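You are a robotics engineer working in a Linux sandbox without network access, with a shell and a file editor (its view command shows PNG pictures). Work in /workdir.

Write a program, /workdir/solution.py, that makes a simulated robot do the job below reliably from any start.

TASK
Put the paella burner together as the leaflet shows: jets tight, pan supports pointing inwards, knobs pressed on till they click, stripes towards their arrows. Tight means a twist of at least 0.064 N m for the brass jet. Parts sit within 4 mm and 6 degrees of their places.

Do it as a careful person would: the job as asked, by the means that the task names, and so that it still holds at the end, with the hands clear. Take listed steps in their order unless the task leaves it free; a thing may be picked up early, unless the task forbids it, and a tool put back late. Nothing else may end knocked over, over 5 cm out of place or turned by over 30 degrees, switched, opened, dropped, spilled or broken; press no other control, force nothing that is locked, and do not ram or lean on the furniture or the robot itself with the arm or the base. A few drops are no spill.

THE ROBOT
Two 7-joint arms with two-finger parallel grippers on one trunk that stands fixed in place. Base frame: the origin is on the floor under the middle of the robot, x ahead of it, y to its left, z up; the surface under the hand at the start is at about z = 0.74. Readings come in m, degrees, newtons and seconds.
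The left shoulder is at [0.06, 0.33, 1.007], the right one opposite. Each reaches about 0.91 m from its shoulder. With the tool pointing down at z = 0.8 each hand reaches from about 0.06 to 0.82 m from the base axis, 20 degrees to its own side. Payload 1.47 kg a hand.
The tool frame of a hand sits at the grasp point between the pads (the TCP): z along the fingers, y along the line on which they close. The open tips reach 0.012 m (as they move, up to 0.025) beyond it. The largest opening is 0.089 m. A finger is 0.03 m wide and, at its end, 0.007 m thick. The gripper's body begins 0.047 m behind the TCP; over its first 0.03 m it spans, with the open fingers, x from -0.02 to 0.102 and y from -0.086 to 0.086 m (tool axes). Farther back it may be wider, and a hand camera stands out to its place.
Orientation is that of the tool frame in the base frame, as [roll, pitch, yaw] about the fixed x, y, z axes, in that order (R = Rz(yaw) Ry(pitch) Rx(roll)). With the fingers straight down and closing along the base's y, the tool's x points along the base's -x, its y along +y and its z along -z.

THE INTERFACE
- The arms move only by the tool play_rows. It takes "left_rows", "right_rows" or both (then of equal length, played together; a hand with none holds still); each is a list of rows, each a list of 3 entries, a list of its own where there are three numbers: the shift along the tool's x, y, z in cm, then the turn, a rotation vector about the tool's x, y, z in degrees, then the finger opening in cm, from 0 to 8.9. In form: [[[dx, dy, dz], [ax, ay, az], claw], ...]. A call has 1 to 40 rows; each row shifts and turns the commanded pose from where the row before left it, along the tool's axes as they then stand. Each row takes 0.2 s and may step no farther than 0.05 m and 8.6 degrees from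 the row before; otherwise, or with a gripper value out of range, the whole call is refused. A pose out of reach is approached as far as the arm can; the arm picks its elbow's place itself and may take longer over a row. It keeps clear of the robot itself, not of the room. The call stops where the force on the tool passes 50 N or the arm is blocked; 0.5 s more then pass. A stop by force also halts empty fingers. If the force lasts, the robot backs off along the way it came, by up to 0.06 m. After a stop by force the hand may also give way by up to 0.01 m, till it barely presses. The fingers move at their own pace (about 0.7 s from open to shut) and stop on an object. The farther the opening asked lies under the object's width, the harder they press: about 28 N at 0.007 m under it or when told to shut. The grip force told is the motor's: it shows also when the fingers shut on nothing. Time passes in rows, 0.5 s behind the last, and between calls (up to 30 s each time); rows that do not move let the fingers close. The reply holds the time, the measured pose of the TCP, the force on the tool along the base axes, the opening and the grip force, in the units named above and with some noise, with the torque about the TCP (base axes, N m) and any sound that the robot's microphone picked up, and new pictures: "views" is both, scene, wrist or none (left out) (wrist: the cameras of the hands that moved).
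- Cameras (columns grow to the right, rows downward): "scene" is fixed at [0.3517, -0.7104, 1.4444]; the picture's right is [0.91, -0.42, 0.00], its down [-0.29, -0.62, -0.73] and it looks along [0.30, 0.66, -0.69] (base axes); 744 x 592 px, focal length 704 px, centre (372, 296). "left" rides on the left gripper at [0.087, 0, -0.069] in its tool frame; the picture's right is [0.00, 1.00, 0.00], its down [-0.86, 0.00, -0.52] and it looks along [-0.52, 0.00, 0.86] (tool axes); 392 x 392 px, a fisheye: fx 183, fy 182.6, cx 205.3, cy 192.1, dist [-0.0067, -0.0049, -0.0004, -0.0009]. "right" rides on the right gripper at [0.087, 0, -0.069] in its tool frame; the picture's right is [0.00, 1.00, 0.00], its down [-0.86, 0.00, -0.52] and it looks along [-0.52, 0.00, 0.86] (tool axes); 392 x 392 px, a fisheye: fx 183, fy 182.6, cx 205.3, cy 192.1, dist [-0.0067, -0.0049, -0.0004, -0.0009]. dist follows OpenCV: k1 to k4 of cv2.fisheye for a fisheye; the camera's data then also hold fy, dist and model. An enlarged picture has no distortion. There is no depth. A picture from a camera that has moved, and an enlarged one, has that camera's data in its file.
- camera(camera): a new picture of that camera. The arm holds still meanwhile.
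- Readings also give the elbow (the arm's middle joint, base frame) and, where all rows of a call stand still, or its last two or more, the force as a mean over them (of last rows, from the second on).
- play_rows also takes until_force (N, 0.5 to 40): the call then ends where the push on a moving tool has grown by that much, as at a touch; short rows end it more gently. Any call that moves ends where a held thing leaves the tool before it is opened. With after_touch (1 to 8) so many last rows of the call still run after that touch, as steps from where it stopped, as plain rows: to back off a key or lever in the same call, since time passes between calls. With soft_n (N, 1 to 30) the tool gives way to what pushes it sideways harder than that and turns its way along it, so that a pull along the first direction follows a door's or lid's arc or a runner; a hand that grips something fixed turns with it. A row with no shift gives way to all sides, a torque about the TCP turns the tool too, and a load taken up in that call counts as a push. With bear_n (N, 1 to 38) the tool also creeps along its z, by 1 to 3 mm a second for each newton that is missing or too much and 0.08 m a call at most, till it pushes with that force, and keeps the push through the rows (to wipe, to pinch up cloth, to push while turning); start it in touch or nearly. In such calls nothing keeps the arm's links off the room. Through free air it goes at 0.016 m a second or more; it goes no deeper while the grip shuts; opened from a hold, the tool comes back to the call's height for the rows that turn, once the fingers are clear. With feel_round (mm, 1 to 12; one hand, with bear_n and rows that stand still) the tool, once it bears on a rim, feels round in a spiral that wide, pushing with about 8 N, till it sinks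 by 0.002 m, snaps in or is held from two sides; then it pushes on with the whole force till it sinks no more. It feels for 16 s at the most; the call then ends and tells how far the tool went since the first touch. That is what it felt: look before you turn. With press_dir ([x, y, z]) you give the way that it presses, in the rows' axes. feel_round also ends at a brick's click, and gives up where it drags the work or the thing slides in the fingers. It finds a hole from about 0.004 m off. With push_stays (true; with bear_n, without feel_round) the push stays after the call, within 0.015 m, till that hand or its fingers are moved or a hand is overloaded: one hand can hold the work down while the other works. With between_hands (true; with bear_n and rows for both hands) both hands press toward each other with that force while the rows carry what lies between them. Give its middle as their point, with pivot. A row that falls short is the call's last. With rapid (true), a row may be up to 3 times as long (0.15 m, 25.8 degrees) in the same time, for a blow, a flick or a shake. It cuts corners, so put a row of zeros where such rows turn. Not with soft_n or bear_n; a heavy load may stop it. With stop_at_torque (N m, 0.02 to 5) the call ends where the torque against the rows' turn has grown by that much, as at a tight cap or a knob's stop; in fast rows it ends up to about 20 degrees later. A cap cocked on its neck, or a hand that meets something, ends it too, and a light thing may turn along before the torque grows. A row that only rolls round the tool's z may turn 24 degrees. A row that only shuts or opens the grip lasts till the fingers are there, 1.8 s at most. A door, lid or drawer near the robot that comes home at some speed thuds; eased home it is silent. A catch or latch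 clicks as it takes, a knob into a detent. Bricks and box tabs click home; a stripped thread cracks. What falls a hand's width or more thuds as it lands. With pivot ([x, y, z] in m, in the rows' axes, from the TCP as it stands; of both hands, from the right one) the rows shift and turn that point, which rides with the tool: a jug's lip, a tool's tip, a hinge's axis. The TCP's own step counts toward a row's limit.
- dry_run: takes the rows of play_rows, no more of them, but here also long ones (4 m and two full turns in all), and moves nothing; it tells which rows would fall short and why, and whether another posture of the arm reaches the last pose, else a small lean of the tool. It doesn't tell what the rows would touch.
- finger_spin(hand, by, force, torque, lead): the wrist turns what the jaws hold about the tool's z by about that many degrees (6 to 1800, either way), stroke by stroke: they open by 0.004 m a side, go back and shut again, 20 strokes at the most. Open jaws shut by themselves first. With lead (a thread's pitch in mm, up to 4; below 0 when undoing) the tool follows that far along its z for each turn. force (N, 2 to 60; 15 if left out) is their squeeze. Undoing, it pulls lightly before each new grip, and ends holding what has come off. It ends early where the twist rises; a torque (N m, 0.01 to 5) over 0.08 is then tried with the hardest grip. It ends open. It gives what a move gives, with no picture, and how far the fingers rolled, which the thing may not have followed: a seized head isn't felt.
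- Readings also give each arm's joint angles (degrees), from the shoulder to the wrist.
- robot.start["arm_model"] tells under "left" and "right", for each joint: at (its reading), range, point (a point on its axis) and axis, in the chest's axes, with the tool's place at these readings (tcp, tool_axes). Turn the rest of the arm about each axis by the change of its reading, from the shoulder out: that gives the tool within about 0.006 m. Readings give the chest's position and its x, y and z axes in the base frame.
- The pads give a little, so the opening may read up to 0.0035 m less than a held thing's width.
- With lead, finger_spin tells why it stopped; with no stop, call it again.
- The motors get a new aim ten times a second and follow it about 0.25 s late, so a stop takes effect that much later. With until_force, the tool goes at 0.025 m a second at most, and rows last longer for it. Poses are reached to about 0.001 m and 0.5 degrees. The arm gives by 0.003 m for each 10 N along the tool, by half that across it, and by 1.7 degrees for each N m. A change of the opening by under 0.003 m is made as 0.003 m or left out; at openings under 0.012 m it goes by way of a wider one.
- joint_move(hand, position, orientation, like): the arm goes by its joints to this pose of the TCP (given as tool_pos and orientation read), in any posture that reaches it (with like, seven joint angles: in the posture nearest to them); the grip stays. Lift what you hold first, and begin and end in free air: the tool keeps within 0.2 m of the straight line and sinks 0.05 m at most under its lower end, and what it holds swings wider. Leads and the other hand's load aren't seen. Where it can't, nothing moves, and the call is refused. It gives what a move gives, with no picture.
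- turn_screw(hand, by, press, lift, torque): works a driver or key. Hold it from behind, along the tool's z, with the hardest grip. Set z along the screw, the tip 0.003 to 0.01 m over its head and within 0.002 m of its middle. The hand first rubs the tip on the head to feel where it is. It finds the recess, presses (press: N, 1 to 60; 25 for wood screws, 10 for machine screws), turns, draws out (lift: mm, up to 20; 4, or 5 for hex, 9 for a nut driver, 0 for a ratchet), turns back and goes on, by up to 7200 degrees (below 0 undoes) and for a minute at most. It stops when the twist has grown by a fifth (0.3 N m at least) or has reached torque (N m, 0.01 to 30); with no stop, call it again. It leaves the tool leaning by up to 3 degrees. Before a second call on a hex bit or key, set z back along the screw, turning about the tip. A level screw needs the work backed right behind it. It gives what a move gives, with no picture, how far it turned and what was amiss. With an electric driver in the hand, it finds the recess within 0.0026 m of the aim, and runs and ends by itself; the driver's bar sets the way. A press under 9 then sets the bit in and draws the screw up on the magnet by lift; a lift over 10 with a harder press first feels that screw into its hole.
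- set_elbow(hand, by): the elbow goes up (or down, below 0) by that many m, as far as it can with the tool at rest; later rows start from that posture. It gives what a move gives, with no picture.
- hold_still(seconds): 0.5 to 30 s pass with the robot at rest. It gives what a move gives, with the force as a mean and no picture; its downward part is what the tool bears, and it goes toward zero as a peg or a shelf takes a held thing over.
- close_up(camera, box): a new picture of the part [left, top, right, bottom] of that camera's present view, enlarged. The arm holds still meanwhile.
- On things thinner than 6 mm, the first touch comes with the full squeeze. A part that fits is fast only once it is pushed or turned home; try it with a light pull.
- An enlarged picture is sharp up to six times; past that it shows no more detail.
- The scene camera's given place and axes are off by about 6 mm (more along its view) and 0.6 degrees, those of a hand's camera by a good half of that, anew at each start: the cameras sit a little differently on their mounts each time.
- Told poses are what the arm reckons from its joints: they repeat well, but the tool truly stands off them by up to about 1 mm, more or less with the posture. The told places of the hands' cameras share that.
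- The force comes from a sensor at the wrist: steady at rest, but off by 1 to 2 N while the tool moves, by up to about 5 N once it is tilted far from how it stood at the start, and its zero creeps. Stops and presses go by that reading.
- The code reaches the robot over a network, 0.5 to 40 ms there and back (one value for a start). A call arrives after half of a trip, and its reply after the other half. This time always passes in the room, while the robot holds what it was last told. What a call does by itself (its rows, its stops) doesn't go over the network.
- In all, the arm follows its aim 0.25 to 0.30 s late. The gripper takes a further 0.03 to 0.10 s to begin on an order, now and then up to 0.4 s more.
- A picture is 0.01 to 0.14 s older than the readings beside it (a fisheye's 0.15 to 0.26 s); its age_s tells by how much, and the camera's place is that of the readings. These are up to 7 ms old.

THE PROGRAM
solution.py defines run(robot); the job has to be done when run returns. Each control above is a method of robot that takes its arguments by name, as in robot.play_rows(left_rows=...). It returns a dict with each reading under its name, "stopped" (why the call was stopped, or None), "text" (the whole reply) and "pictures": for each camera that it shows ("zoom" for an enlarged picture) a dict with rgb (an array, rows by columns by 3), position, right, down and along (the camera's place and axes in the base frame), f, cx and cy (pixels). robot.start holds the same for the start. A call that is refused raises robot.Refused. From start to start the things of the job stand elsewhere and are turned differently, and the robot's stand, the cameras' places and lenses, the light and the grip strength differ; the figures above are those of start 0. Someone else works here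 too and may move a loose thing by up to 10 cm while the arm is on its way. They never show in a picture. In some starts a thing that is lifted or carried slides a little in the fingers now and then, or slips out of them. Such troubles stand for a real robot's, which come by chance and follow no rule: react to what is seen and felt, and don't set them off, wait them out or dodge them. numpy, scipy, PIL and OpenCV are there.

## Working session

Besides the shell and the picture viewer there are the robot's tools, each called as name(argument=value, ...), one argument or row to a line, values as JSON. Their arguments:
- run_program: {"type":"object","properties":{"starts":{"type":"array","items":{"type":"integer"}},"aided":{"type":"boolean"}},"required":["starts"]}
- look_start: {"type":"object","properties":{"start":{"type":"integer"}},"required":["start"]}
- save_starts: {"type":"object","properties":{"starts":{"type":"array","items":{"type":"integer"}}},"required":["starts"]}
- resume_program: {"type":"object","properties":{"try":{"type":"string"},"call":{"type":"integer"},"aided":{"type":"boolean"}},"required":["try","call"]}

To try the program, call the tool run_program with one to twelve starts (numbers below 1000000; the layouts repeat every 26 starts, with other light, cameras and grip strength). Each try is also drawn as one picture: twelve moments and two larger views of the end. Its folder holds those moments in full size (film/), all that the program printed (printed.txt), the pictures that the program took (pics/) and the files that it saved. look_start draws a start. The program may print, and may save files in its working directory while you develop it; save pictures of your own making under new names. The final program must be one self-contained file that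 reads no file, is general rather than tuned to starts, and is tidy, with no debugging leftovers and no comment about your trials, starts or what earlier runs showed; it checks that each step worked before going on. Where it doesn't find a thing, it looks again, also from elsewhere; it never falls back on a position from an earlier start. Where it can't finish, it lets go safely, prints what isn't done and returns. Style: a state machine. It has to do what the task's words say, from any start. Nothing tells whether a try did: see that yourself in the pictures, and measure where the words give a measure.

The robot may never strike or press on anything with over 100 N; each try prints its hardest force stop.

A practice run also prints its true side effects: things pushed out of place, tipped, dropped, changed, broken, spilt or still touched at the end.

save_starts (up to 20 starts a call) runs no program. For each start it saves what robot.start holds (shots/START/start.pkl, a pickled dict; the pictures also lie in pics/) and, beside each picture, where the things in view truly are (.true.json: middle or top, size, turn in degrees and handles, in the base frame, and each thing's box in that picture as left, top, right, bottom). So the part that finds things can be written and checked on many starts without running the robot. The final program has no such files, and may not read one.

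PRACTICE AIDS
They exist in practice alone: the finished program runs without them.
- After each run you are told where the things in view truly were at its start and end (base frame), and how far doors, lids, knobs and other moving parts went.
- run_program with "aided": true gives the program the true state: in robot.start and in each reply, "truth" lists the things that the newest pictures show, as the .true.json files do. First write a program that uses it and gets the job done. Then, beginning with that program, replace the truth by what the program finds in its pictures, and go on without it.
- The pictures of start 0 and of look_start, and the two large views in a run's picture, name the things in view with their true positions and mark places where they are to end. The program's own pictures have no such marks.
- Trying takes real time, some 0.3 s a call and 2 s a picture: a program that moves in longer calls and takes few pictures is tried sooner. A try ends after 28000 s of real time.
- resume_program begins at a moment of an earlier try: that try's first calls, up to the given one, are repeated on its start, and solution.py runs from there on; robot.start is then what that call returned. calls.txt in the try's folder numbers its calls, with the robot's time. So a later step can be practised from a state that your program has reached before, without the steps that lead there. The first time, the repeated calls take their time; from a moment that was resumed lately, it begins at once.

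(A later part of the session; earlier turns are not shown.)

```bash
cd /workdir && cat src/c_views.py src/d_parts.py
```

```text
# ----------------------------------------------------------------------------------------------
# Pictures, and fitting shapes to their edges.
# ----------------------------------------------------------------------------------------------

def sample(image, pixels):
    """Bilinear look-up at an array of pixels of any shape; zero outside the picture."""
    flat = np.asarray(pixels, np.float32).reshape(-1, 2)
    padded = np.vstack([flat, np.zeros((-len(flat) % 256, 2), np.float32)]).reshape(-1, 256, 2)
    values = cv2.remap(image, padded, None, cv2.INTER_LINEAR)
    return values.reshape(-1, *image.shape[2:])[:len(flat)].reshape(*pixels.shape[:-1], *image.shape[2:])


class View:
    """One undistorted picture with its camera and the things known to stand in its way."""

    def __init__(self, rgb, frame, focal, centre, blockers=()):
        self.rgb, self.frame, self.focal = np.asarray(rgb, np.float32), frame, focal
        self.centre, self.size = np.asarray(centre, float), np.array(self.rgb.shape[1::-1])
        self.blockers = list(blockers)
        tone = np.log(cv2.GaussianBlur(self.rgb, (0, 0), 1.0) + 30.0)
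        self.slope_x, self.slope_y = (cv2.Sobel(tone, cv2.CV_32F, *d, ksize=3) / 8 for d in ((1, 0), (0, 1)))
        xx, yy, xy = ((a * b).sum(2) for a, b in ((self.slope_x,) * 2, (self.slope_y,) * 2, (self.slope_x, self.slope_y)))
        self.faint = max(0.02, 2.2 * float(np.sqrt(np.percentile(xx + yy, 35))))
        self.grain = np.dstack([xx - yy, 2 * xy]) / (xx + yy + (2 * self.faint) ** 2)[..., None]

    @property
    def eye(self):
        return self.frame[:3, 3]

    def project(self, points, frame=None):
        local = apply(inverse(self.frame if frame is None else frame), points)
        return local[..., :2] / np.maximum(local[..., 2:], 1.0) * self.focal + self.centre

    def ray(self, pixels):
        flat = (np.asarray(pixels, float) - self.centre) / self.focal
        return np.concatenate([flat, np.ones_like(flat[..., :1])], -1) @ self.frame[:3, :3].T

    def on_level(self, pixels, height):
        rays = self.ray(pixels)
        return self.eye + rays * ((height - self.eye[2]) / np.minimum(rays[..., 2:], -1e-3))

    def scale(self, point):
        """Pixels per millimetre at a point."""
        return self.focal / max(apply(inverse(self.frame), point)[2], 1.0)

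    def shows(self, points, others=(), border=3):
        pixels = self.project(points)
        seen = ((pixels > border) & (pixels < self.size - 1 - border)).all(1)
        for shape, frame in [*self.blockers, *others]:
            back = inverse(frame)
            seen[seen] = ~shape.hides(apply(back, points[seen]), apply(back, self.eye), swell=1.0)
        return seen

    def outline(self, shape, frame, others=(), pixels_apart=5.0):
        """The visible edge points of a shape, in its own frame, and their normals in the picture."""
        eye = apply(inverse(frame), self.eye)
        middle = apply(frame, np.mean([centre for _, centre, _ in shape.pieces], 0))
        points, tangents = shape.edges(eye, pixels_apart / self.scale(middle))
        seen = np.linalg.norm(np.cross(tangents, unit(eye - points)), axis=1) > 0.3
        seen[seen] = self.shows(apply(frame, points[seen]), others)
        seen[seen] = ~shape.hides(points[seen], eye)
        points, tangents = points[seen], tangents[seen]
        pixels = self.project(apply(frame, points))
        along = unit(self.project(apply(frame, points + 0.1 * tangents)) - pixels)
        even = np.ones(len(points), bool)
        for a, b in sorted(cKDTree(pixels).query_pairs(0.5 * pixels_apart)):
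            even[b] &= not even[a]
        return points[even], along[even, ::-1] * (1, -1)

    def find_edges(self, pixels, normals, reach):
        """For each pixel, the offset along its normal to the likeliest edge, and that edge's weight."""
        offsets = np.arange(-reach - 1, reach + 1.01, 0.5)
        probes = pixels[:, None] + offsets[None, :, None] * normals[:, None]
        dx, dy = sample(self.slope_x, probes), sample(self.slope_y, probes)
        nx, ny = normals[:, 0, None, None], normals[:, 1, None, None]
        across = np.linalg.norm(dx * nx + dy * ny, axis=2)
        lengthwise = np.linalg.norm(dx * ny - dy * nx, axis=2)
        before, here, after = across[:, :-2], across[:, 1:-1], across[:, 2:]
        peaks = (here >= before) & (here > after) & (here > self.faint) & (here > 1.8 * lengthwise[:, 1:-1])
        merit = peaks * np.sqrt(here) * np.exp(-0.7 * (offsets[1:-1] / reach) ** 2)
        best = np.arange(len(pixels)), merit.argmax(1)
        bend = np.minimum(before[best] - 2 * here[best] + after[best], -1e-9)
        found = offsets[1:-1][best[1]] + 0.25 * np.clip((before[best] - after[best]) / bend, -1, 1)
        return found, peaks[best] * here[best] / (here[best] + 2 * self.faint)


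def stitch(views, focal=520.0, size=630):
    """Join views taken from one place into a single one that looks straight down."""
    frame = pose(views[0].eye, np.c_[-EY, -EX, -EZ])
    centre = np.full(2, (size - 1) / 2)
    grid = np.dstack([*np.meshgrid(*((np.arange(size) - centre[0]) / focal,) * 2), np.ones((size, size))])
    total, weights = np.zeros((size, size, 3)), np.zeros((size, size, 1))
    for view in views:
        pixels = view.project(apply(frame, 300.0 * grid))
        inside = np.clip(pixels, 0, view.size - 1)
        weight = np.minimum(inside, view.size - 1 - inside).min(2).clip(0, 12)
        weight = (weight + 0.01 / (1 + np.abs(pixels - inside).sum(2)))[..., None]
        total, weights = total + weight * sample(view.rgb, inside), weights + weight
    return View(total / weights, frame, focal, centre, views[0].blockers)


def nudged(frame, motion, pivot):
    """A pose after a small shift and turn (six numbers, in the base's axes) about a point."""
    return pose(pivot + motion[:3], rotation(motion[3:])) @ pose(-pivot) @ frame


def middle_of(shape, frame):
    return apply(frame, np.mean([centre for _, centre, _ in shape.pieces], 0))


def agreement(views, shape, frame, others=(), tolerance=0.5):
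    """The share of a shape's visible edges that the pictures bear out, and the number of points tried."""
    hits = []
    for view in views:
        points, normals = view.outline(shape, frame, others)
        if len(points):
            slack = max(1.2, tolerance * view.scale(middle_of(shape, frame)))
            found, weight = view.find_edges(view.project(apply(frame, points)), normals, slack)
            hits += list(np.minimum(weight / 0.55, 1.0) * (np.abs(found) <= slack))
    return (float(np.mean(hits)) if len(hits) >= 12 else 0.0), len(hits)


def search(view, shape, frames, span, others=(), step=None):
    """Slide each trial pose over a level square of half-width `span`; (score, pose) pairs, best first."""
    scale = view.scale(middle_of(shape, frames[0]))
    step = step or max(1.5 / scale, span / 12)
    grain = cv2.GaussianBlur(view.grain, (0, 0), max(0.7, 0.6 * step * scale))
    line = np.arange(-span, span + step / 2, step)
    shifts = np.array([(x, y, 0.0) for x in line for y in line])
    results = []
    for frame in frames:
        points, normals = view.outline(shape, frame, others, pixels_apart=max(3.0, 1.2 * scale))
        if len(points) >= 12:
            keep = slice(None, None, 1 + len(points) // 250)
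            points, normals = apply(frame, points[keep]), normals[keep]
            wanted = np.c_[normals[:, 0] ** 2 - normals[:, 1] ** 2, 2 * normals[:, 0] * normals[:, 1]]
            scores = (sample(grain, view.project(points[None] + shifts[:, None])) * wanted).sum((1, 2))
            results.append((scores.max() / (len(points) + 8), pose(shifts[scores.argmax()]) @ frame))
    return sorted(results, key=lambda result: -result[0])


def sweep(view, shape, frames):
    """Like `search`, over the whole of a view that looks straight down. The poses stand over the origin."""
    grain = cv2.GaussianBlur(cv2.resize(view.grain, None, fx=1 / 3, fy=1 / 3, interpolation=cv2.INTER_AREA), (0, 0), 0.9)
    size, results = 2 * cv2.getOptimalDFTSize(len(grain)), []
    spectrum = np.fft.fft2(grain[..., 0] + 1j * grain[..., 1], (size, size))
    for frame in frames:
        frame = shift(*view.eye[:2]) @ frame
        points, normals = view.outline(shape, frame)
        cells = np.round((view.project(apply(frame, points)) - view.centre) / 3).astype(int)
        stencil = np.zeros((size, size), complex)
        np.add.at(stencil, (cells[:, 1], cells[:, 0]), (normals[:, 0] + 1j * normals[:, 1]) ** 2)
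        scores = np.fft.ifft2(spectrum * np.fft.fft2(stencil).conj()).real[:len(grain), :len(grain)]
        row, column = np.unravel_index(scores.argmax(), scores.shape)
        place = view.on_level((3 * column + 1, 3 * row + 1), apply(frame, points)[:, 2].mean())
        results.append((scores.max() / len(points), shift(*(place - view.eye)[:2]) @ frame))
    return sorted(results, key=lambda result: -result[0])


def refine(views, shape, frame, freedom, others=(), reaches=(2.5, 1.5, 0.9, 0.6, 0.5)):
    """Move a pose onto the edges seen. Each row of `freedom` is a motion, as large as is to be expected."""
    freedom, total = np.asarray(freedom, float), np.zeros(len(freedom))
    for reach in reaches:
        pivot = middle_of(shape, frame)
        slopes, misses, weights = [], [], []
        for view in views:
            points, normals = view.outline(shape, frame, others, pixels_apart=4.0)
            if len(points):
                scale = view.scale(pivot)
                pixels = view.project(apply(frame, points))
                found, weight = view.find_edges(pixels, normals, max(1.5, reach * scale))
                moved = [view.project(apply(nudged(frame, 0.01 * motion, pivot), points)) for motion in freedom]
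                slopes.append(np.stack([((m - pixels) * normals).sum(1) * 100 / scale for m in moved], 1))
                misses.append(found / scale)
                weights.append(weight)
        if not slopes:
            break
        step = robust_step(np.vstack(slopes), np.concatenate(misses), np.concatenate(weights), total, reach)
        total += step
        frame = nudged(frame, step @ freedom, pivot)
    return frame


def robust_step(slopes, misses, weights, total, reach):
    """The least-squares step that ignores stray edges and is drawn gently towards the first guess."""
    step = np.zeros(slopes.shape[1])
    for width in np.array([1.0, 0.6, 0.4, 0.3, 0.3]) * reach:
        weight = weights / (1 + ((misses - slopes @ step) / width) ** 2) ** 2
        step = np.linalg.solve(slopes.T @ (slopes * weight[:, None]) + np.eye(len(step)),
                               slopes.T @ (weight * misses) - total)
    return step


def calibrate(views, shape, frame):
    """Find a fixed shape's pose and the error in the camera's mounting, from views from several sides."""
    body_freedom = np.diag([5.0, 5.0, 0.1, 0.0, 0.0, 2.0])
    mount_freedom = np.diag([4.0, 4.0, 6.0, 0.5, 0.5, 0.5])
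    mount, total, told = np.eye(4), np.zeros(12), [view.frame for view in views]

    def remount(motion):
        return mount @ pose(motion[:3], rotation(motion[3:]))

    for reach in (16.0, 6.0, 2.0, 1.2, 0.8, 0.6, 0.5):
        slopes, misses, weights = [], [], []
        for view, camera in zip(views, told):
            points, normals = view.outline(shape, frame)
            world, scale = apply(frame, points), view.scale(frame[:3, 3])
            pixels = view.project(world)
            if reach > 3:
                trials = [pose(view.frame[:3, 2] * reach * k) @ frame @ spin(EZ, reach * a)
                          for k in (-0.6, -0.3, 0, 0.3, 0.6) for a in (-0.08, 0, 0.08)]
                guess = search(view, shape, trials, reach, step=reach / 12)[0][1]
                found, weight = ((view.project(apply(guess, points)) - pixels) * normals).sum(1), np.ones(len(points))
            else:
                found, weight = view.find_edges(pixels, normals, max(1.5, reach * scale))
            moved = [view.project(apply(nudged(frame, 0.01 * m, frame[:3, 3]), points)) for m in body_freedom]
            moved += [view.project(world, camera @ remount(0.01 * m)) for m in mount_freedom]
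            slopes.append(np.stack([((m - pixels) * normals).sum(1) * 100 / scale for m in moved], 1))
            misses.append(found / scale)
            weights.append(weight)
        step = robust_step(np.vstack(slopes), np.concatenate(misses), np.concatenate(weights), total, reach)
        total += step
        frame, mount = nudged(frame, step[:6] @ body_freedom, frame[:3, 3]), remount(step[6:] @ mount_freedom)
        for view, camera in zip(views, told):
            view.frame = camera @ mount
    return frame, mount


# ----------------------------------------------------------------------------------------------
# The burner kit. The stand's origin is on the table under the dish's middle, its x axis points
# away from the valve block. A part's origin is on its underside, its z axis is up when fitted.
# ----------------------------------------------------------------------------------------------

TABLE_LEVEL = 740.0
BOARD_THICKNESS = 10.0
DISH_FLOOR, STUD_TOP, BLOCK_TOP, SPINDLE_TOP, SOCKET_TOP, RING_BED = 20.0, 31.0, 37.0, 45.5, 44.0, 44.0
RING_RADIUS = {"small ring": 45.0, "large ring": 92.0}
STUDS = [shift(-45.0, 0, DISH_FLOOR), shift(-92.0, 0, DISH_FLOOR)]
SPINDLES = [shift(-153.0, y, BLOCK_TOP) for y in (32.0, -32.0)]
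SOCKETS = [spin(EZ, angle) @ shift(117.0, 0, DISH_FLOOR) for angle in (45, -45, 135, -135)]
HOLDERS = [shift(x, y, BOARD_THICKNESS) @ spin(EZ, -90) for x in (45.0, 115.0) for y in (30.0, -90.0)]


def stand_shape():
    shape = Shape().lathe([(134.6, 8), (134.6, DISH_FLOOR)], edges=False)
    shape.lathe([(134.6, 26.5)], solid=False).lathe([(131.7, DISH_FLOOR), (131.7, 26.7)], solid=False)
    for a in range(0, 360, 15):
        shape.prism([toward(b)[:2] * r for b in (a, a + 15) for r in (133, 134.6)], 8, 26.5, edges=False)
    shape.box((-180.8, -125.1), (-59.8, 59.8), (0, BLOCK_TOP), edges=False)
    shape.mark([(-180.8, -59.8, 37), (-125.1, -59.8, 37), (-125.1, 59.8, 37), (-180.8, 59.8, 37)])
    shape.box((-159, -147), (-90, -59), (16, 30), edges=False)
    for stud in STUDS:
        shape.lathe([(2.9, 0), (2.9, 9.2), (2.1, STUD_TOP - DISH_FLOOR)], stud)
    for spindle in SPINDLES:
        shape.lathe([(2.7, 0), (2.7, SPINDLE_TOP - BLOCK_TOP)], spindle)
        shape.mark([(17.5, 0, 0.2), (26.4, -4.3, 0.2), (26.4, 4.3, 0.2)], spindle)
    for socket in SOCKETS:
        shape.box((-12.2, 12.2), (-9.2, 9.2), (0, 24), socket)
        shape.mark([(-8.3, -5.2, 24), (8.3, -5.2, 24), (8.3, 5.2, 24), (-8.3, 5.2, 24)], socket)
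    for radius, angle in ((45, 50), (45, -50), (92, 75), (92, -75)):
        saddle = spin(EZ, angle) @ shift(x=radius)
        shape.box((-15.8, 15.8), (-4.6, 4.6), (DISH_FLOOR, 43.5), saddle)
        for s in (1, -1):
            shape.prism([(s * 11.2, 43.5), (s * 15.8, 43.5), (s * 15.8, 57), (s * 11.2, 52.3)], -4.6, 4.6,
                        saddle @ spin(EX, 90))
    return shape


def board_shape():
    return Shape().box((-160, 160), (-135, 135), (0, BOARD_THICKNESS))


def with_holders(shape):
    for holder in HOLDERS:
        shape.box((-12.5, 12.5), (-9.5, 9.5), (0, 30), holder)
    return shape


def ring_shape(radius):
    """The brass block lies towards -x, with its hole underneath."""
    return Shape().hoop(radius, 9.0, 9.0).box((-radius - 11.8, -radius + 11.8), (-19, 19), (0, 22))


def collar_shape():
    shape = Shape().lathe([(12, 0), (12, 24)])
    return shape.lathe([(8.7, 0)], solid=False).lathe([(8.7, 24)], solid=False)


def knob_shape():
    """The stripe lies towards +x."""
    shape = Shape().lathe([(15, 0), (15, 9)]).box((-14, 14), (-4.8, 4.8), (9, 24))
    return shape.mark([(1.8, -1.65, 24.1), (13.7, -1.65, 24.1), (13.7, 1.65, 24.1), (1.8, 1.65, 24.1)])


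def support_shape():
    """The arm points towards -x."""
    shape = Shape().box((-7.7, 7.7), (-4.7, 4.7), (0, 76))
    return shape.prism([(-7.7, 56), (-7.7, 75.7), (-55.5, 75), (-55.5, 65.5)], -4.7, 4.7, spin(EX, 90))


SHAPES = {
    "stand": stand_shape(),
    "jet": Shape().lathe([(7.8, 0), (7.8, 20), (4.75, 22), (4.6, 33.6)]),
    "collar": collar_shape(),
    "small ring": ring_shape(RING_RADIUS["small ring"]),
    "large ring": ring_shape(RING_RADIUS["large ring"]),
    "support": support_shape(),
    "knob": knob_shape(),
    "board": board_shape(),
    "rack": with_holders(board_shape()),
}
COLLAR_TOP = Shape().lathe([(12, 0), (12, 24)], edges=False).lathe([(12, 24)]).lathe([(8.7, 24)])
HOLDER_BLOCKS = with_holders(Shape())

# How the small parts can rest on a level floor, with their middle over the origin.
# A round part that lies on its side is taken to have its x axis up.
RESTS = {
    "jet": [shift(), shift(z=7.8) @ spin(EY, -90) @ shift(z=-15)],
    "collar": [shift(), shift(z=12) @ spin(EY, -90) @ shift(z=-12)],
    "knob": [shift(), shift(z=24) @ spin(EX, 180)],
    "support": [shift(z=4.7) @ spin(EX, side) @ shift(x=12, z=-50) for side in (90, -90)],
}
ROUND = ("jet", "collar")


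# ----------------------------------------------------------------------------------------------
# The gripper, in the tool frame.
# ----------------------------------------------------------------------------------------------

PAD_HALF_WIDTH = 15.5


def tip_length(opening):
    """How far the finger tips reach beyond the grasp point."""
    return 12.0 + 55.0 * (np.sqrt(1 - ((opening - 18.0) / 110.0) ** 2) - 0.7644)


@functools.lru_cache(maxsize=64)
def gripper_shape(opening, camera=False):
    half, tip = opening / 2, tip_length(opening)
    shape = Shape()
    for s in (1, -1):
        shape.box((-PAD_HALF_WIDTH, PAD_HALF_WIDTH), (s * half, s * (half + 7)), (tip - 38, tip))
        shape.box((-8, 8), (s * (half + 7), s * (half + 14.5)), (tip - 40, tip - 7))
        link = [(half + 3, tip - 40), (half + 16, tip - 38), (half + 43, tip - 70), (half + 43, tip - 84), (20, -85)]
        shape.prism([(s * y, z) for y, z in link], -11, 11, pose(turn=np.c_[EY, EZ, EX]))
    shape.prism([(-22, -47), (22, -47), (38, -150), (-38, -150)], -52, 52, spin(EX, 90))
    shape.box((-55, -33), (-25, 25), (-120, -80))
    if camera:
        shape.prism([(72, -75), (92, -63), (108, -86), (88, -98)], -13, 13, spin(EX, 90))
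    return shape
```

```bash
cd /workdir && cat src/e_arm.py src/f_finding.py
```

```text
# ----------------------------------------------------------------------------------------------
# The arms.
# ----------------------------------------------------------------------------------------------

WIDE_OPEN = 88.0
CLEAR_LEVEL = TABLE_LEVEL + 115.0       # what stays above this level passes over everything in the kit
UPPER_ARM, FOREARM, WRIST_OFFSET, HAND_LENGTH = 351.1, 297.7, 76.0, 247.0
FULL_STRETCH, FULL_TWIST = 640.0, 145.0


class Blocked(Exception):
    """A move through free air did not get to its end."""


class Arm:
    """One arm with its gripper and camera. Its poses are in a frame that both arms share."""

    def __init__(self, robot, side):
        self.robot, self.side, self.sign = robot, side, 1 if side == "left" else -1
        self.shoulder = 1000 * np.array(robot.start["chest position"]) + (60.0, 330.0 * self.sign, 0.0)
        self.lens = robot.start["pictures"][side]
        self.bias = np.zeros(3)         # from what this arm reckons to the shared frame
        self.opening = WIDE_OPEN        # as ordered; `width` is as measured
        self.reply = robot.start
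        axes = Rotation.from_matrix(np.c_[self.lens["right"], self.lens["down"], self.lens["along"]]).as_matrix()
        self.mount = inverse(self.tool) @ pose(1000 * np.asarray(self.lens["position"]), axes)

    # Readings

    @property
    def tool(self):
        turn = Rotation.from_euler("xyz", self.reply[self.side + "_orientation"], degrees=True).as_matrix()
        return pose(1000 * np.array(self.reply[self.side + "_tool_pos"]) + self.bias, turn)

    @property
    def width(self):
        return 1000 * self.reply[self.side + "_width"]

    # Reach

    def bearing(self, position):
        return heading(position - self.shoulder)

    def strain(self, tools):
        """For many tool poses, with the elbow up: the stretch to the wrist, and its twist and sideways bend."""
        along, camera = tools[:, :3, 2], tools[:, :3, 0]
        hub = tools[:, :3, 3] - HAND_LENGTH * along - self.shoulder
        level = unit(np.cross(EZ, hub))
        out = unit(np.cross(along, level))
        for _ in range(4):
            wrist = hub - WRIST_OFFSET * out
            stretch = np.linalg.norm(wrist, axis=1, keepdims=True)
            cosine = (UPPER_ARM ** 2 + stretch ** 2 - FOREARM ** 2) / (2 * UPPER_ARM * stretch)
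            dip = np.arccos(cosine.clip(-1, 1)) + np.radians(12.7)
            forearm = unit(wrist) * np.cos(dip) - np.cross(unit(wrist), level) * np.sin(dip)
            hinge = np.cross(forearm, along)
            hinge = unit(hinge * np.sign((hinge * level).sum(1, keepdims=True)) + 0.3 * level)
            out = unit(np.cross(along, hinge))
        twist = np.degrees(np.arctan2((np.cross(camera, out) * along).sum(1), (out * camera).sum(1)))
        return stretch[:, 0], twist, np.degrees(np.arccos((hinge * level).sum(1).clip(-1, 1)))

    def reaches(self, tools):
        stretch, twist, _ = self.strain(tools)
        return (stretch < FULL_STRETCH) & (np.abs(twist) < FULL_TWIST)

    # Moves

    def play(self, poses, **options):
        """Run through poses, one a row, until the robot stops the call."""
        steps = [inverse(a) @ b for a, b in zip([self.tool, *poses], poses)]
        rows = [[(step[:3, 3] / 10).tolist(), rotation_vector(step[:3, :3]).tolist(), self.opening / 10]
                for step in steps]
        for first in range(0, len(rows), 40):
            self.reply = self.robot.play_rows(**{self.side + "_rows": rows[first:first + 40]}, **options)
            if self.reply["stopped"]:
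                break
        return self.reply["stopped"]

    def leg(self, start, goal, pace=45.0, unwind=False):
        """Poses along a straight line, eased in and out. `unwind` turns the way that spares the last joint."""
        (lean, head), (goal_lean, goal_head) = split_turn(start[:3, :3]), split_turn(goal[:3, :3])
        turn = wrap(goal_head - head)
        if unwind:
            bearing, goal_bearing = self.bearing(start[:3, 3]), self.bearing(goal[:3, 3])
            twist = self.sign * self.reply[self.side + "_joint angles"][6]
            wanted = wrap(goal_head - goal_bearing) - twist + goal_bearing - bearing
            turn += 360 * round((wanted - turn) / 360)
        way = goal[:3, 3] - start[:3, 3]
        rows = max(np.linalg.norm(way) / pace, (np.linalg.norm(goal_lean - lean) + abs(turn)) / 8.4)
        shares = np.cumsum([0.4] + [1.0] * int(np.ceil(rows - 0.8)) + [0.4])
        return [pose(start[:3, 3] + k * way, join_turn(lean + k * (goal_lean - lean), head + k * turn))
                for k in shares / shares[-1]]

    def move(self, *legs):
        poses = [step for leg in legs for step in leg]
        stopped = self.play(poses + poses[-1:] * 2)
        if stopped or np.linalg.norm(self.tool[:3, 3] - poses[-1][:3, 3]) > 6.0:
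            raise Blocked(f"the {self.side} arm did not get where it was sent: {stopped or 'it fell short'}")

    def go(self, goal, pace=45.0):
        self.move(self.leg(self.tool, goal, pace))

    def travel(self, goal, load=np.zeros((0, 3))):
        """Go to a pose by way of the free air above the kit. `load` outlines what is held, in the tool frame."""
        start, body = self.tool, np.vstack([gripper_shape(round(self.opening), True).corners, load])
        across = self.leg(start, goal, unwind=True)
        level = CLEAR_LEVEL - min((body @ step[2, :3]).min() for step in [start, *across])
        above_start, above_goal = (shift(z=max(0.0, level - end[2, 3])) @ end for end in (start, goal))
        legs = [(start, above_start), (above_start, above_goal, 45.0, True), (above_goal, goal)]
        self.move(*(self.leg(*leg) for leg in legs if not np.allclose(leg[0], leg[1], atol=1e-3)))

    def grip(self, opening):
        self.opening = float(opening)
        self.play([self.tool])

    # Pictures

    def settle(self):
        self.reply = self.robot.hold_still(seconds=0.5)

    def look(self, point, radius):
        """An enlarged picture of a ball round a point."""
        camera = self.tool @ self.mount
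        x, y, z = (apply(inverse(camera), point) + radius * np.array([EX, -EX, EY, -EY])).T
        off_axis = np.arctan2(np.hypot(x, y), z) / np.maximum(np.hypot(x, y), 1e-6)
        pixels = np.c_[x, y] * off_axis[:, None] * self.lens["f"] + (self.lens["cx"], self.lens["cy"])
        size = self.lens["rgb"].shape[0]
        box = np.r_[pixels.min(0).clip(0, size - 20), pixels.max(0).clip(20, size)]
        picture = self.robot.close_up(camera=self.side, box=box.round().tolist())["pictures"]["zoom"]
        return View(picture["rgb"], camera, picture["f"], (picture["cx"] - 0.5, picture["cy"] - 0.5),
                    [(gripper_shape(round(self.width)), self.tool)])

    def overview(self, x, y):
        """A picture from high above a place, looking straight down."""
        tool = pointing_down((0, 0, 0), 0.0, 12.0)
        self.travel(pose((x, y, TABLE_LEVEL + 350.0) - apply(tool, self.mount[:3, 3])) @ tool)
        self.settle()
        return stitch([self.look((x + dx, y + dy, TABLE_LEVEL), 125.0) for dx in (-105, 105) for dy in (-105, 105)])

    def viewpoint(self, point, side_angle, distance=180.0):
        """A pose in reach that looks at a point, with the camera turned so far from the arm's line; or None."""
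        bearing = self.bearing(point)
        for lean in (0.0, 12.0, 24.0, 36.0):
            turn = join_turn(toward(bearing - 90.0) * lean, bearing + side_angle)
            tool = pose(point - turn @ (self.mount[:3, 3] + distance * unit((-0.4, 0.0, 0.9))), turn)
            if self.reaches(np.array([tool, shift(z=40.0) @ tool])).all():
                return tool
        return None

    def park(self):
        """Wait high at the arm's own side, in a plain posture with the elbow up."""
        goal = pointing_down(self.shoulder + (330.0, 70.0 * self.sign, 0.0), 0.0)
        if np.linalg.norm(self.tool[:3, 3] - goal[:3, 3]) > 10.0:
            self.travel(goal)
        if abs(self.reply[self.side + "_joint angles"][2]) > 25.0:
            with contextlib.suppress(self.robot.Refused):
                self.reply = self.robot.joint_move(
                    hand=self.side, position=((goal[:3, 3] - self.bias) / 1000).tolist(),
                    orientation=[180.0, 0.0, 0.0], like=[-12.0, -27.0, 0.0, 136.0, 0.0, 71.0, -12.0])


# ----------------------------------------------------------------------------------------------
# Finding the things of the kit in pictures.
# ----------------------------------------------------------------------------------------------

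LEVEL_FREEDOM = np.diag([4.0, 4.0, 0.1, 0.05, 0.05, 8.0])
FULL_FREEDOM = np.diag([4.0, 4.0, 5.0, 10.0, 10.0, 8.0])
SLOT_FREEDOM = np.diag([2.0, 2.0, 0.5, 2.0, 2.0, 2.0])
WIDE_REACHES = (6.0, 4.0, 2.5, 1.5, 1.0, 0.7)


@functools.lru_cache(maxsize=32)
def coloured(kind, view):
    """Which pixels of a view have the colour of a kind of part (1 or 0)."""
    rgb = cv2.GaussianBlur(view.rgb, (0, 0), 1.0)
    tone = np.log(rgb + 5.0)
    red, yellow = tone[..., 0] - tone[..., 1], tone[..., 1] - tone[..., 2]
    shrink = (view.eye[2] - TABLE_LEVEL) / view.focal / 3.0
    ground = cv2.medianBlur(cv2.resize(rgb, None, fx=shrink, fy=shrink, interpolation=cv2.INTER_AREA).astype(np.uint8), 21)
    rise = tone - np.log(cv2.resize(ground, rgb.shape[1::-1]) + 5.0)
    if kind == "stand":
        mask = (red < -0.1) & (yellow < -0.12)
    elif kind == "knob":
        mask = red > 0.2 + 1.3 * np.abs(yellow)
    elif kind == "jet":
        mask = (yellow > 0.4) & (yellow > 1.3 * red) & (rise[..., 1] - rise[..., 2] > 0.17)
    elif kind == "collar":
        mask = ((np.abs(red + yellow) < 0.32) & (np.abs(rise[..., 0] - rise[..., 2]) > 0.16)
                & (rgb.mean(2) > 0.6 * np.median(ground)) & (rise[..., 2] > 0.15))
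    else:
        mask = (np.abs(red) < 0.17) & (np.abs(yellow - 0.05) < 0.2) & (rgb.mean(2) < 150) & (np.abs(rise).max(2) > 0.3)
    return mask.astype(np.float32)


def silhouette(view, bodies):
    """The pixels that some bodies cover."""
    mask = np.zeros(view.rgb.shape[:2], np.uint8)
    for shape, frame in bodies:
        for corners in shape.hulls:
            pixels = view.project(apply(frame, corners)).clip(-9999, 9999).round().astype(np.int32)
            cv2.fillConvexPoly(mask, cv2.convexHull(pixels), 1)
    return mask > 0


def colour_share(views, kind, frame, others):
    """How much more of its kind's colour a part has, as far as it is in sight, than the fringe round it."""
    shape, inner, outer = SHAPES[kind], [], []
    points = apply(frame, shape.inside)
    for view in views:
        seen = view.shows(points, others)
        inner += list(sample(coloured(kind, view), view.project(points))[seen])
        if seen.any() and kind in RESTS:
            apart = cv2.distanceTransform((~silhouette(view, [(shape, frame)])).astype(np.uint8), cv2.DIST_L2, 3)
            outer += list(coloured(kind, view)[np.abs(apart / view.scale(points[0]) - 4.5) < 2.0])
    return max(0.0, float(np.mean(inner) - np.mean(outer or [0]))) if inner else 0.0


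def face(kind, frame):
    """The shape to match. The wall of an upright collar mirrors the floor, so only its top shows well."""
    return COLLAR_TOP if kind == "collar" and frame[2, 2] > 0.9 else SHAPES[kind]


def likeness(views, kind, frame, others=()):
    """From 0 to 1: how well edges and colour bear out that a part is there. None where it is out of sight."""
    share, count = agreement(views, face(kind, frame), frame, others, tolerance=0.9)
    if count < 20:
        return None
    return share * min(1.0, colour_share(views, kind, frame, others) / (0.25 if kind == "collar" else 0.45))


def merit(views, kind, frame, others):
    """A measure to choose between poses of a part that is there."""
    return agreement(views, face(kind, frame), frame, others, 0.9)[0] + colour_share(views, kind, frame, others) * (kind != "collar")


def settle_on(views, kind, frame, others=(), reaches=WIDE_REACHES[1:]):
    """Refine the pose of a part that rests somewhere: level, unless the pictures show that it leans."""
    shape = face(kind, frame)
    level = refine(views, shape, frame, LEVEL_FREEDOM, others, reaches)
    free = refine(views, shape, level, FULL_FREEDOM, others, reaches)
    better = agreement(views, shape, free, others)[0] > agreement(views, shape, level, others)[0] + 0.08
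    return free if better else level


def find_stand(view):
    radius = round(133 * view.focal / (view.eye[2] - TABLE_LEVEL - DISH_FLOOR))
    disc = cv2.circle(np.zeros((2 * radius + 1,) * 2, np.float32), (radius, radius), radius, 1, -1)
    _, share, _, pixel = cv2.minMaxLoc(cv2.filter2D(coloured("stand", view), -1, disc / disc.sum(), borderType=cv2.BORDER_CONSTANT))
    if share < 0.35:
        return None
    frame, shape = shift(*view.on_level(pixel, TABLE_LEVEL + DISH_FLOOR)[:2], TABLE_LEVEL), SHAPES["stand"]
    frame = search(view, shape, [frame @ spin(EZ, angle) for angle in range(0, 360, 5)], 36.0)[0][1]
    frame = search(view, shape, [frame @ spin(EZ, angle) for angle in range(-4, 5)], 6.0)[0][1]
    frame = refine([view], shape, frame, LEVEL_FREEDOM, reaches=WIDE_REACHES[1:])
    return frame if agreement([view], shape, frame, tolerance=1.5)[0] > 0.45 else None


def find_board(views):
    """The board that these views show, as (kind, pose), or None. A rack is the board with holders."""
    turns = [shift(z=TABLE_LEVEL) @ spin(EZ, angle) for angle in np.arange(-90, 90, 2.5)]
    frame = max((sweep(view, SHAPES["board"], turns)[0] for view in views), key=lambda result: result[0])[1]
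    frame = refine(views, SHAPES["board"], frame, LEVEL_FREEDOM, reaches=WIDE_REACHES)
    if agreement(views, SHAPES["board"], frame, tolerance=1.0)[0] < 0.33:
        return None
    for rack in (frame, frame @ spin(EZ, 180)):
        if agreement(views, HOLDER_BLOCKS, rack, tolerance=1.0)[0] > 0.3:
            return "rack", rack
    return "board", frame


def find_leaflet(views, known, beyond):
    """A body that takes in the leaflet, which leans back on its easel farther off than `beyond`; or None."""
    feet = []
    for view in views:
        tone = np.log(cv2.GaussianBlur(view.rgb, (0, 0), 2.0) + 5.0)
        paper = (np.abs(tone[..., 0] - tone[..., 2]) < 0.27) & (tone[..., 2] > np.median(tone[..., 2]))
        paper &= ~ndimage.binary_dilation(silhouette(view, [*view.blockers, *known]), iterations=12)
        paper = ndimage.minimum_filter(ndimage.maximum_filter(paper, 5), 47)
        feet += [foot for foot in view.on_level(np.argwhere(paper)[::5, ::-1], TABLE_LEVEL) if foot[0] > beyond]
    if not feet:
        return None
    feet = np.vstack([np.array(feet) + (x, y, 0) for x in (-24, 100) for y in (-24, 24)])
    feet = feet[ConvexHull(feet[:, :2]).vertices]
    return Shape().hull(np.vstack([feet, feet + np.outer(5.0 + 1.7 * (feet[:, 0] - feet[:, 0].min()), EZ)]))


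def find_hoop(views, kind, others):
    """Where a ring's tube lies, whichever way it is turned; or None."""
    hoop = Shape().hoop(RING_RADIUS[kind], 9.0, 9.0)
    levels = [shift(z=TABLE_LEVEL + height) for height in (5.0, 20.0, RING_BED)]
    found = []
    for _, frame in sorted((r for view in views for r in sweep(view, hoop, levels)), key=lambda r: -r[0])[:4]:
        frame = refine(views, hoop, frame, FULL_FREEDOM, others, (8.0, *WIDE_REACHES))
        found.append((agreement(views, hoop, frame, others, 1.0)[0] * colour_share(views, kind, frame, others), frame))
    score, frame = max(found, key=lambda result: result[0])
    return frame if score > 0.15 else None


def turn_ring(views, kind, frame, others):
    """Turn a ring about its axis to where its block is, and over if its flame holes do not show."""
    radius, angles = RING_RADIUS[kind], np.arange(0.0, 360.0, 0.5)
    crest = apply(frame, [toward(angle) * radius + 17.5 * EZ for angle in angles])
    tones = np.full((len(views), len(angles)), np.nan)
    for tone, view in zip(tones, views):
        seen = view.shows(crest, others)
        tone[seen] = np.log(sample(view.rgb, view.project(crest))[seen, 0] + 10.0)
    tone = np.nan_to_num(np.fmax.reduce(tones), nan=np.nanmedian(tones))
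    pitch = round(720 * 10 / (2 * np.pi * radius))
    dots = ndimage.maximum_filter1d(tone, pitch, mode="wrap") - ndimage.median_filter(tone, pitch, mode="wrap")
    block = ndimage.uniform_filter1d(ndimage.minimum_filter1d(tone, pitch // 2, mode="wrap"), 3 * pitch, mode="wrap")
    frame = frame @ spin(EZ, angles[block.argmax()] + 180.0)
    return frame if np.median(dots) > 0.12 else frame @ shift(z=18.0) @ spin(EX, 180.0)


def blobs(view, kind, known):
    """Patches of a kind's colour that no known thing accounts for, as (strength, pixel) pairs."""
    size = (14.0 if kind == "support" else 8.0) * view.focal / (view.eye[2] - TABLE_LEVEL)
    mask = coloured(kind, view) * ~ndimage.binary_dilation(silhouette(view, [*view.blockers, *known]), iterations=3)
    strength = cv2.GaussianBlur(mask, (0, 0), size) - cv2.GaussianBlur(mask, (0, 0), 3 * size)
    peaks = (strength == ndimage.maximum_filter(strength, round(2.5 * size))) & (strength > 0.1)
    return list(zip(strength[peaks], np.argwhere(peaks)[:, ::-1]))


def match_small(views, kind, view, pixel, floor, others):
    """The poses, one for each way of resting on a floor, that best explain a patch in one of the views."""
    under, poses = view.on_level(pixel, floor + 14.0) - 14.0 * EZ, []
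    for rest in RESTS[kind]:
        shape = face(kind, rest)
        turns = [0] if kind in ROUND and rest[2, 2] > 0.5 else range(0, 360, 12)
        frames = [pose(under) @ spin(EZ, turn) @ rest for turn in turns]
        trials = search(view, shape, frames, 25.0 if kind == "support" else 14.0, others)[:4]
        frames = [refine(views, shape, frame, LEVEL_FREEDOM, others, WIDE_REACHES[2:]) for _, frame in trials]
        poses += sorted(frames, key=lambda frame: merit(views, kind, frame, others))[-1:]
    return poses
```

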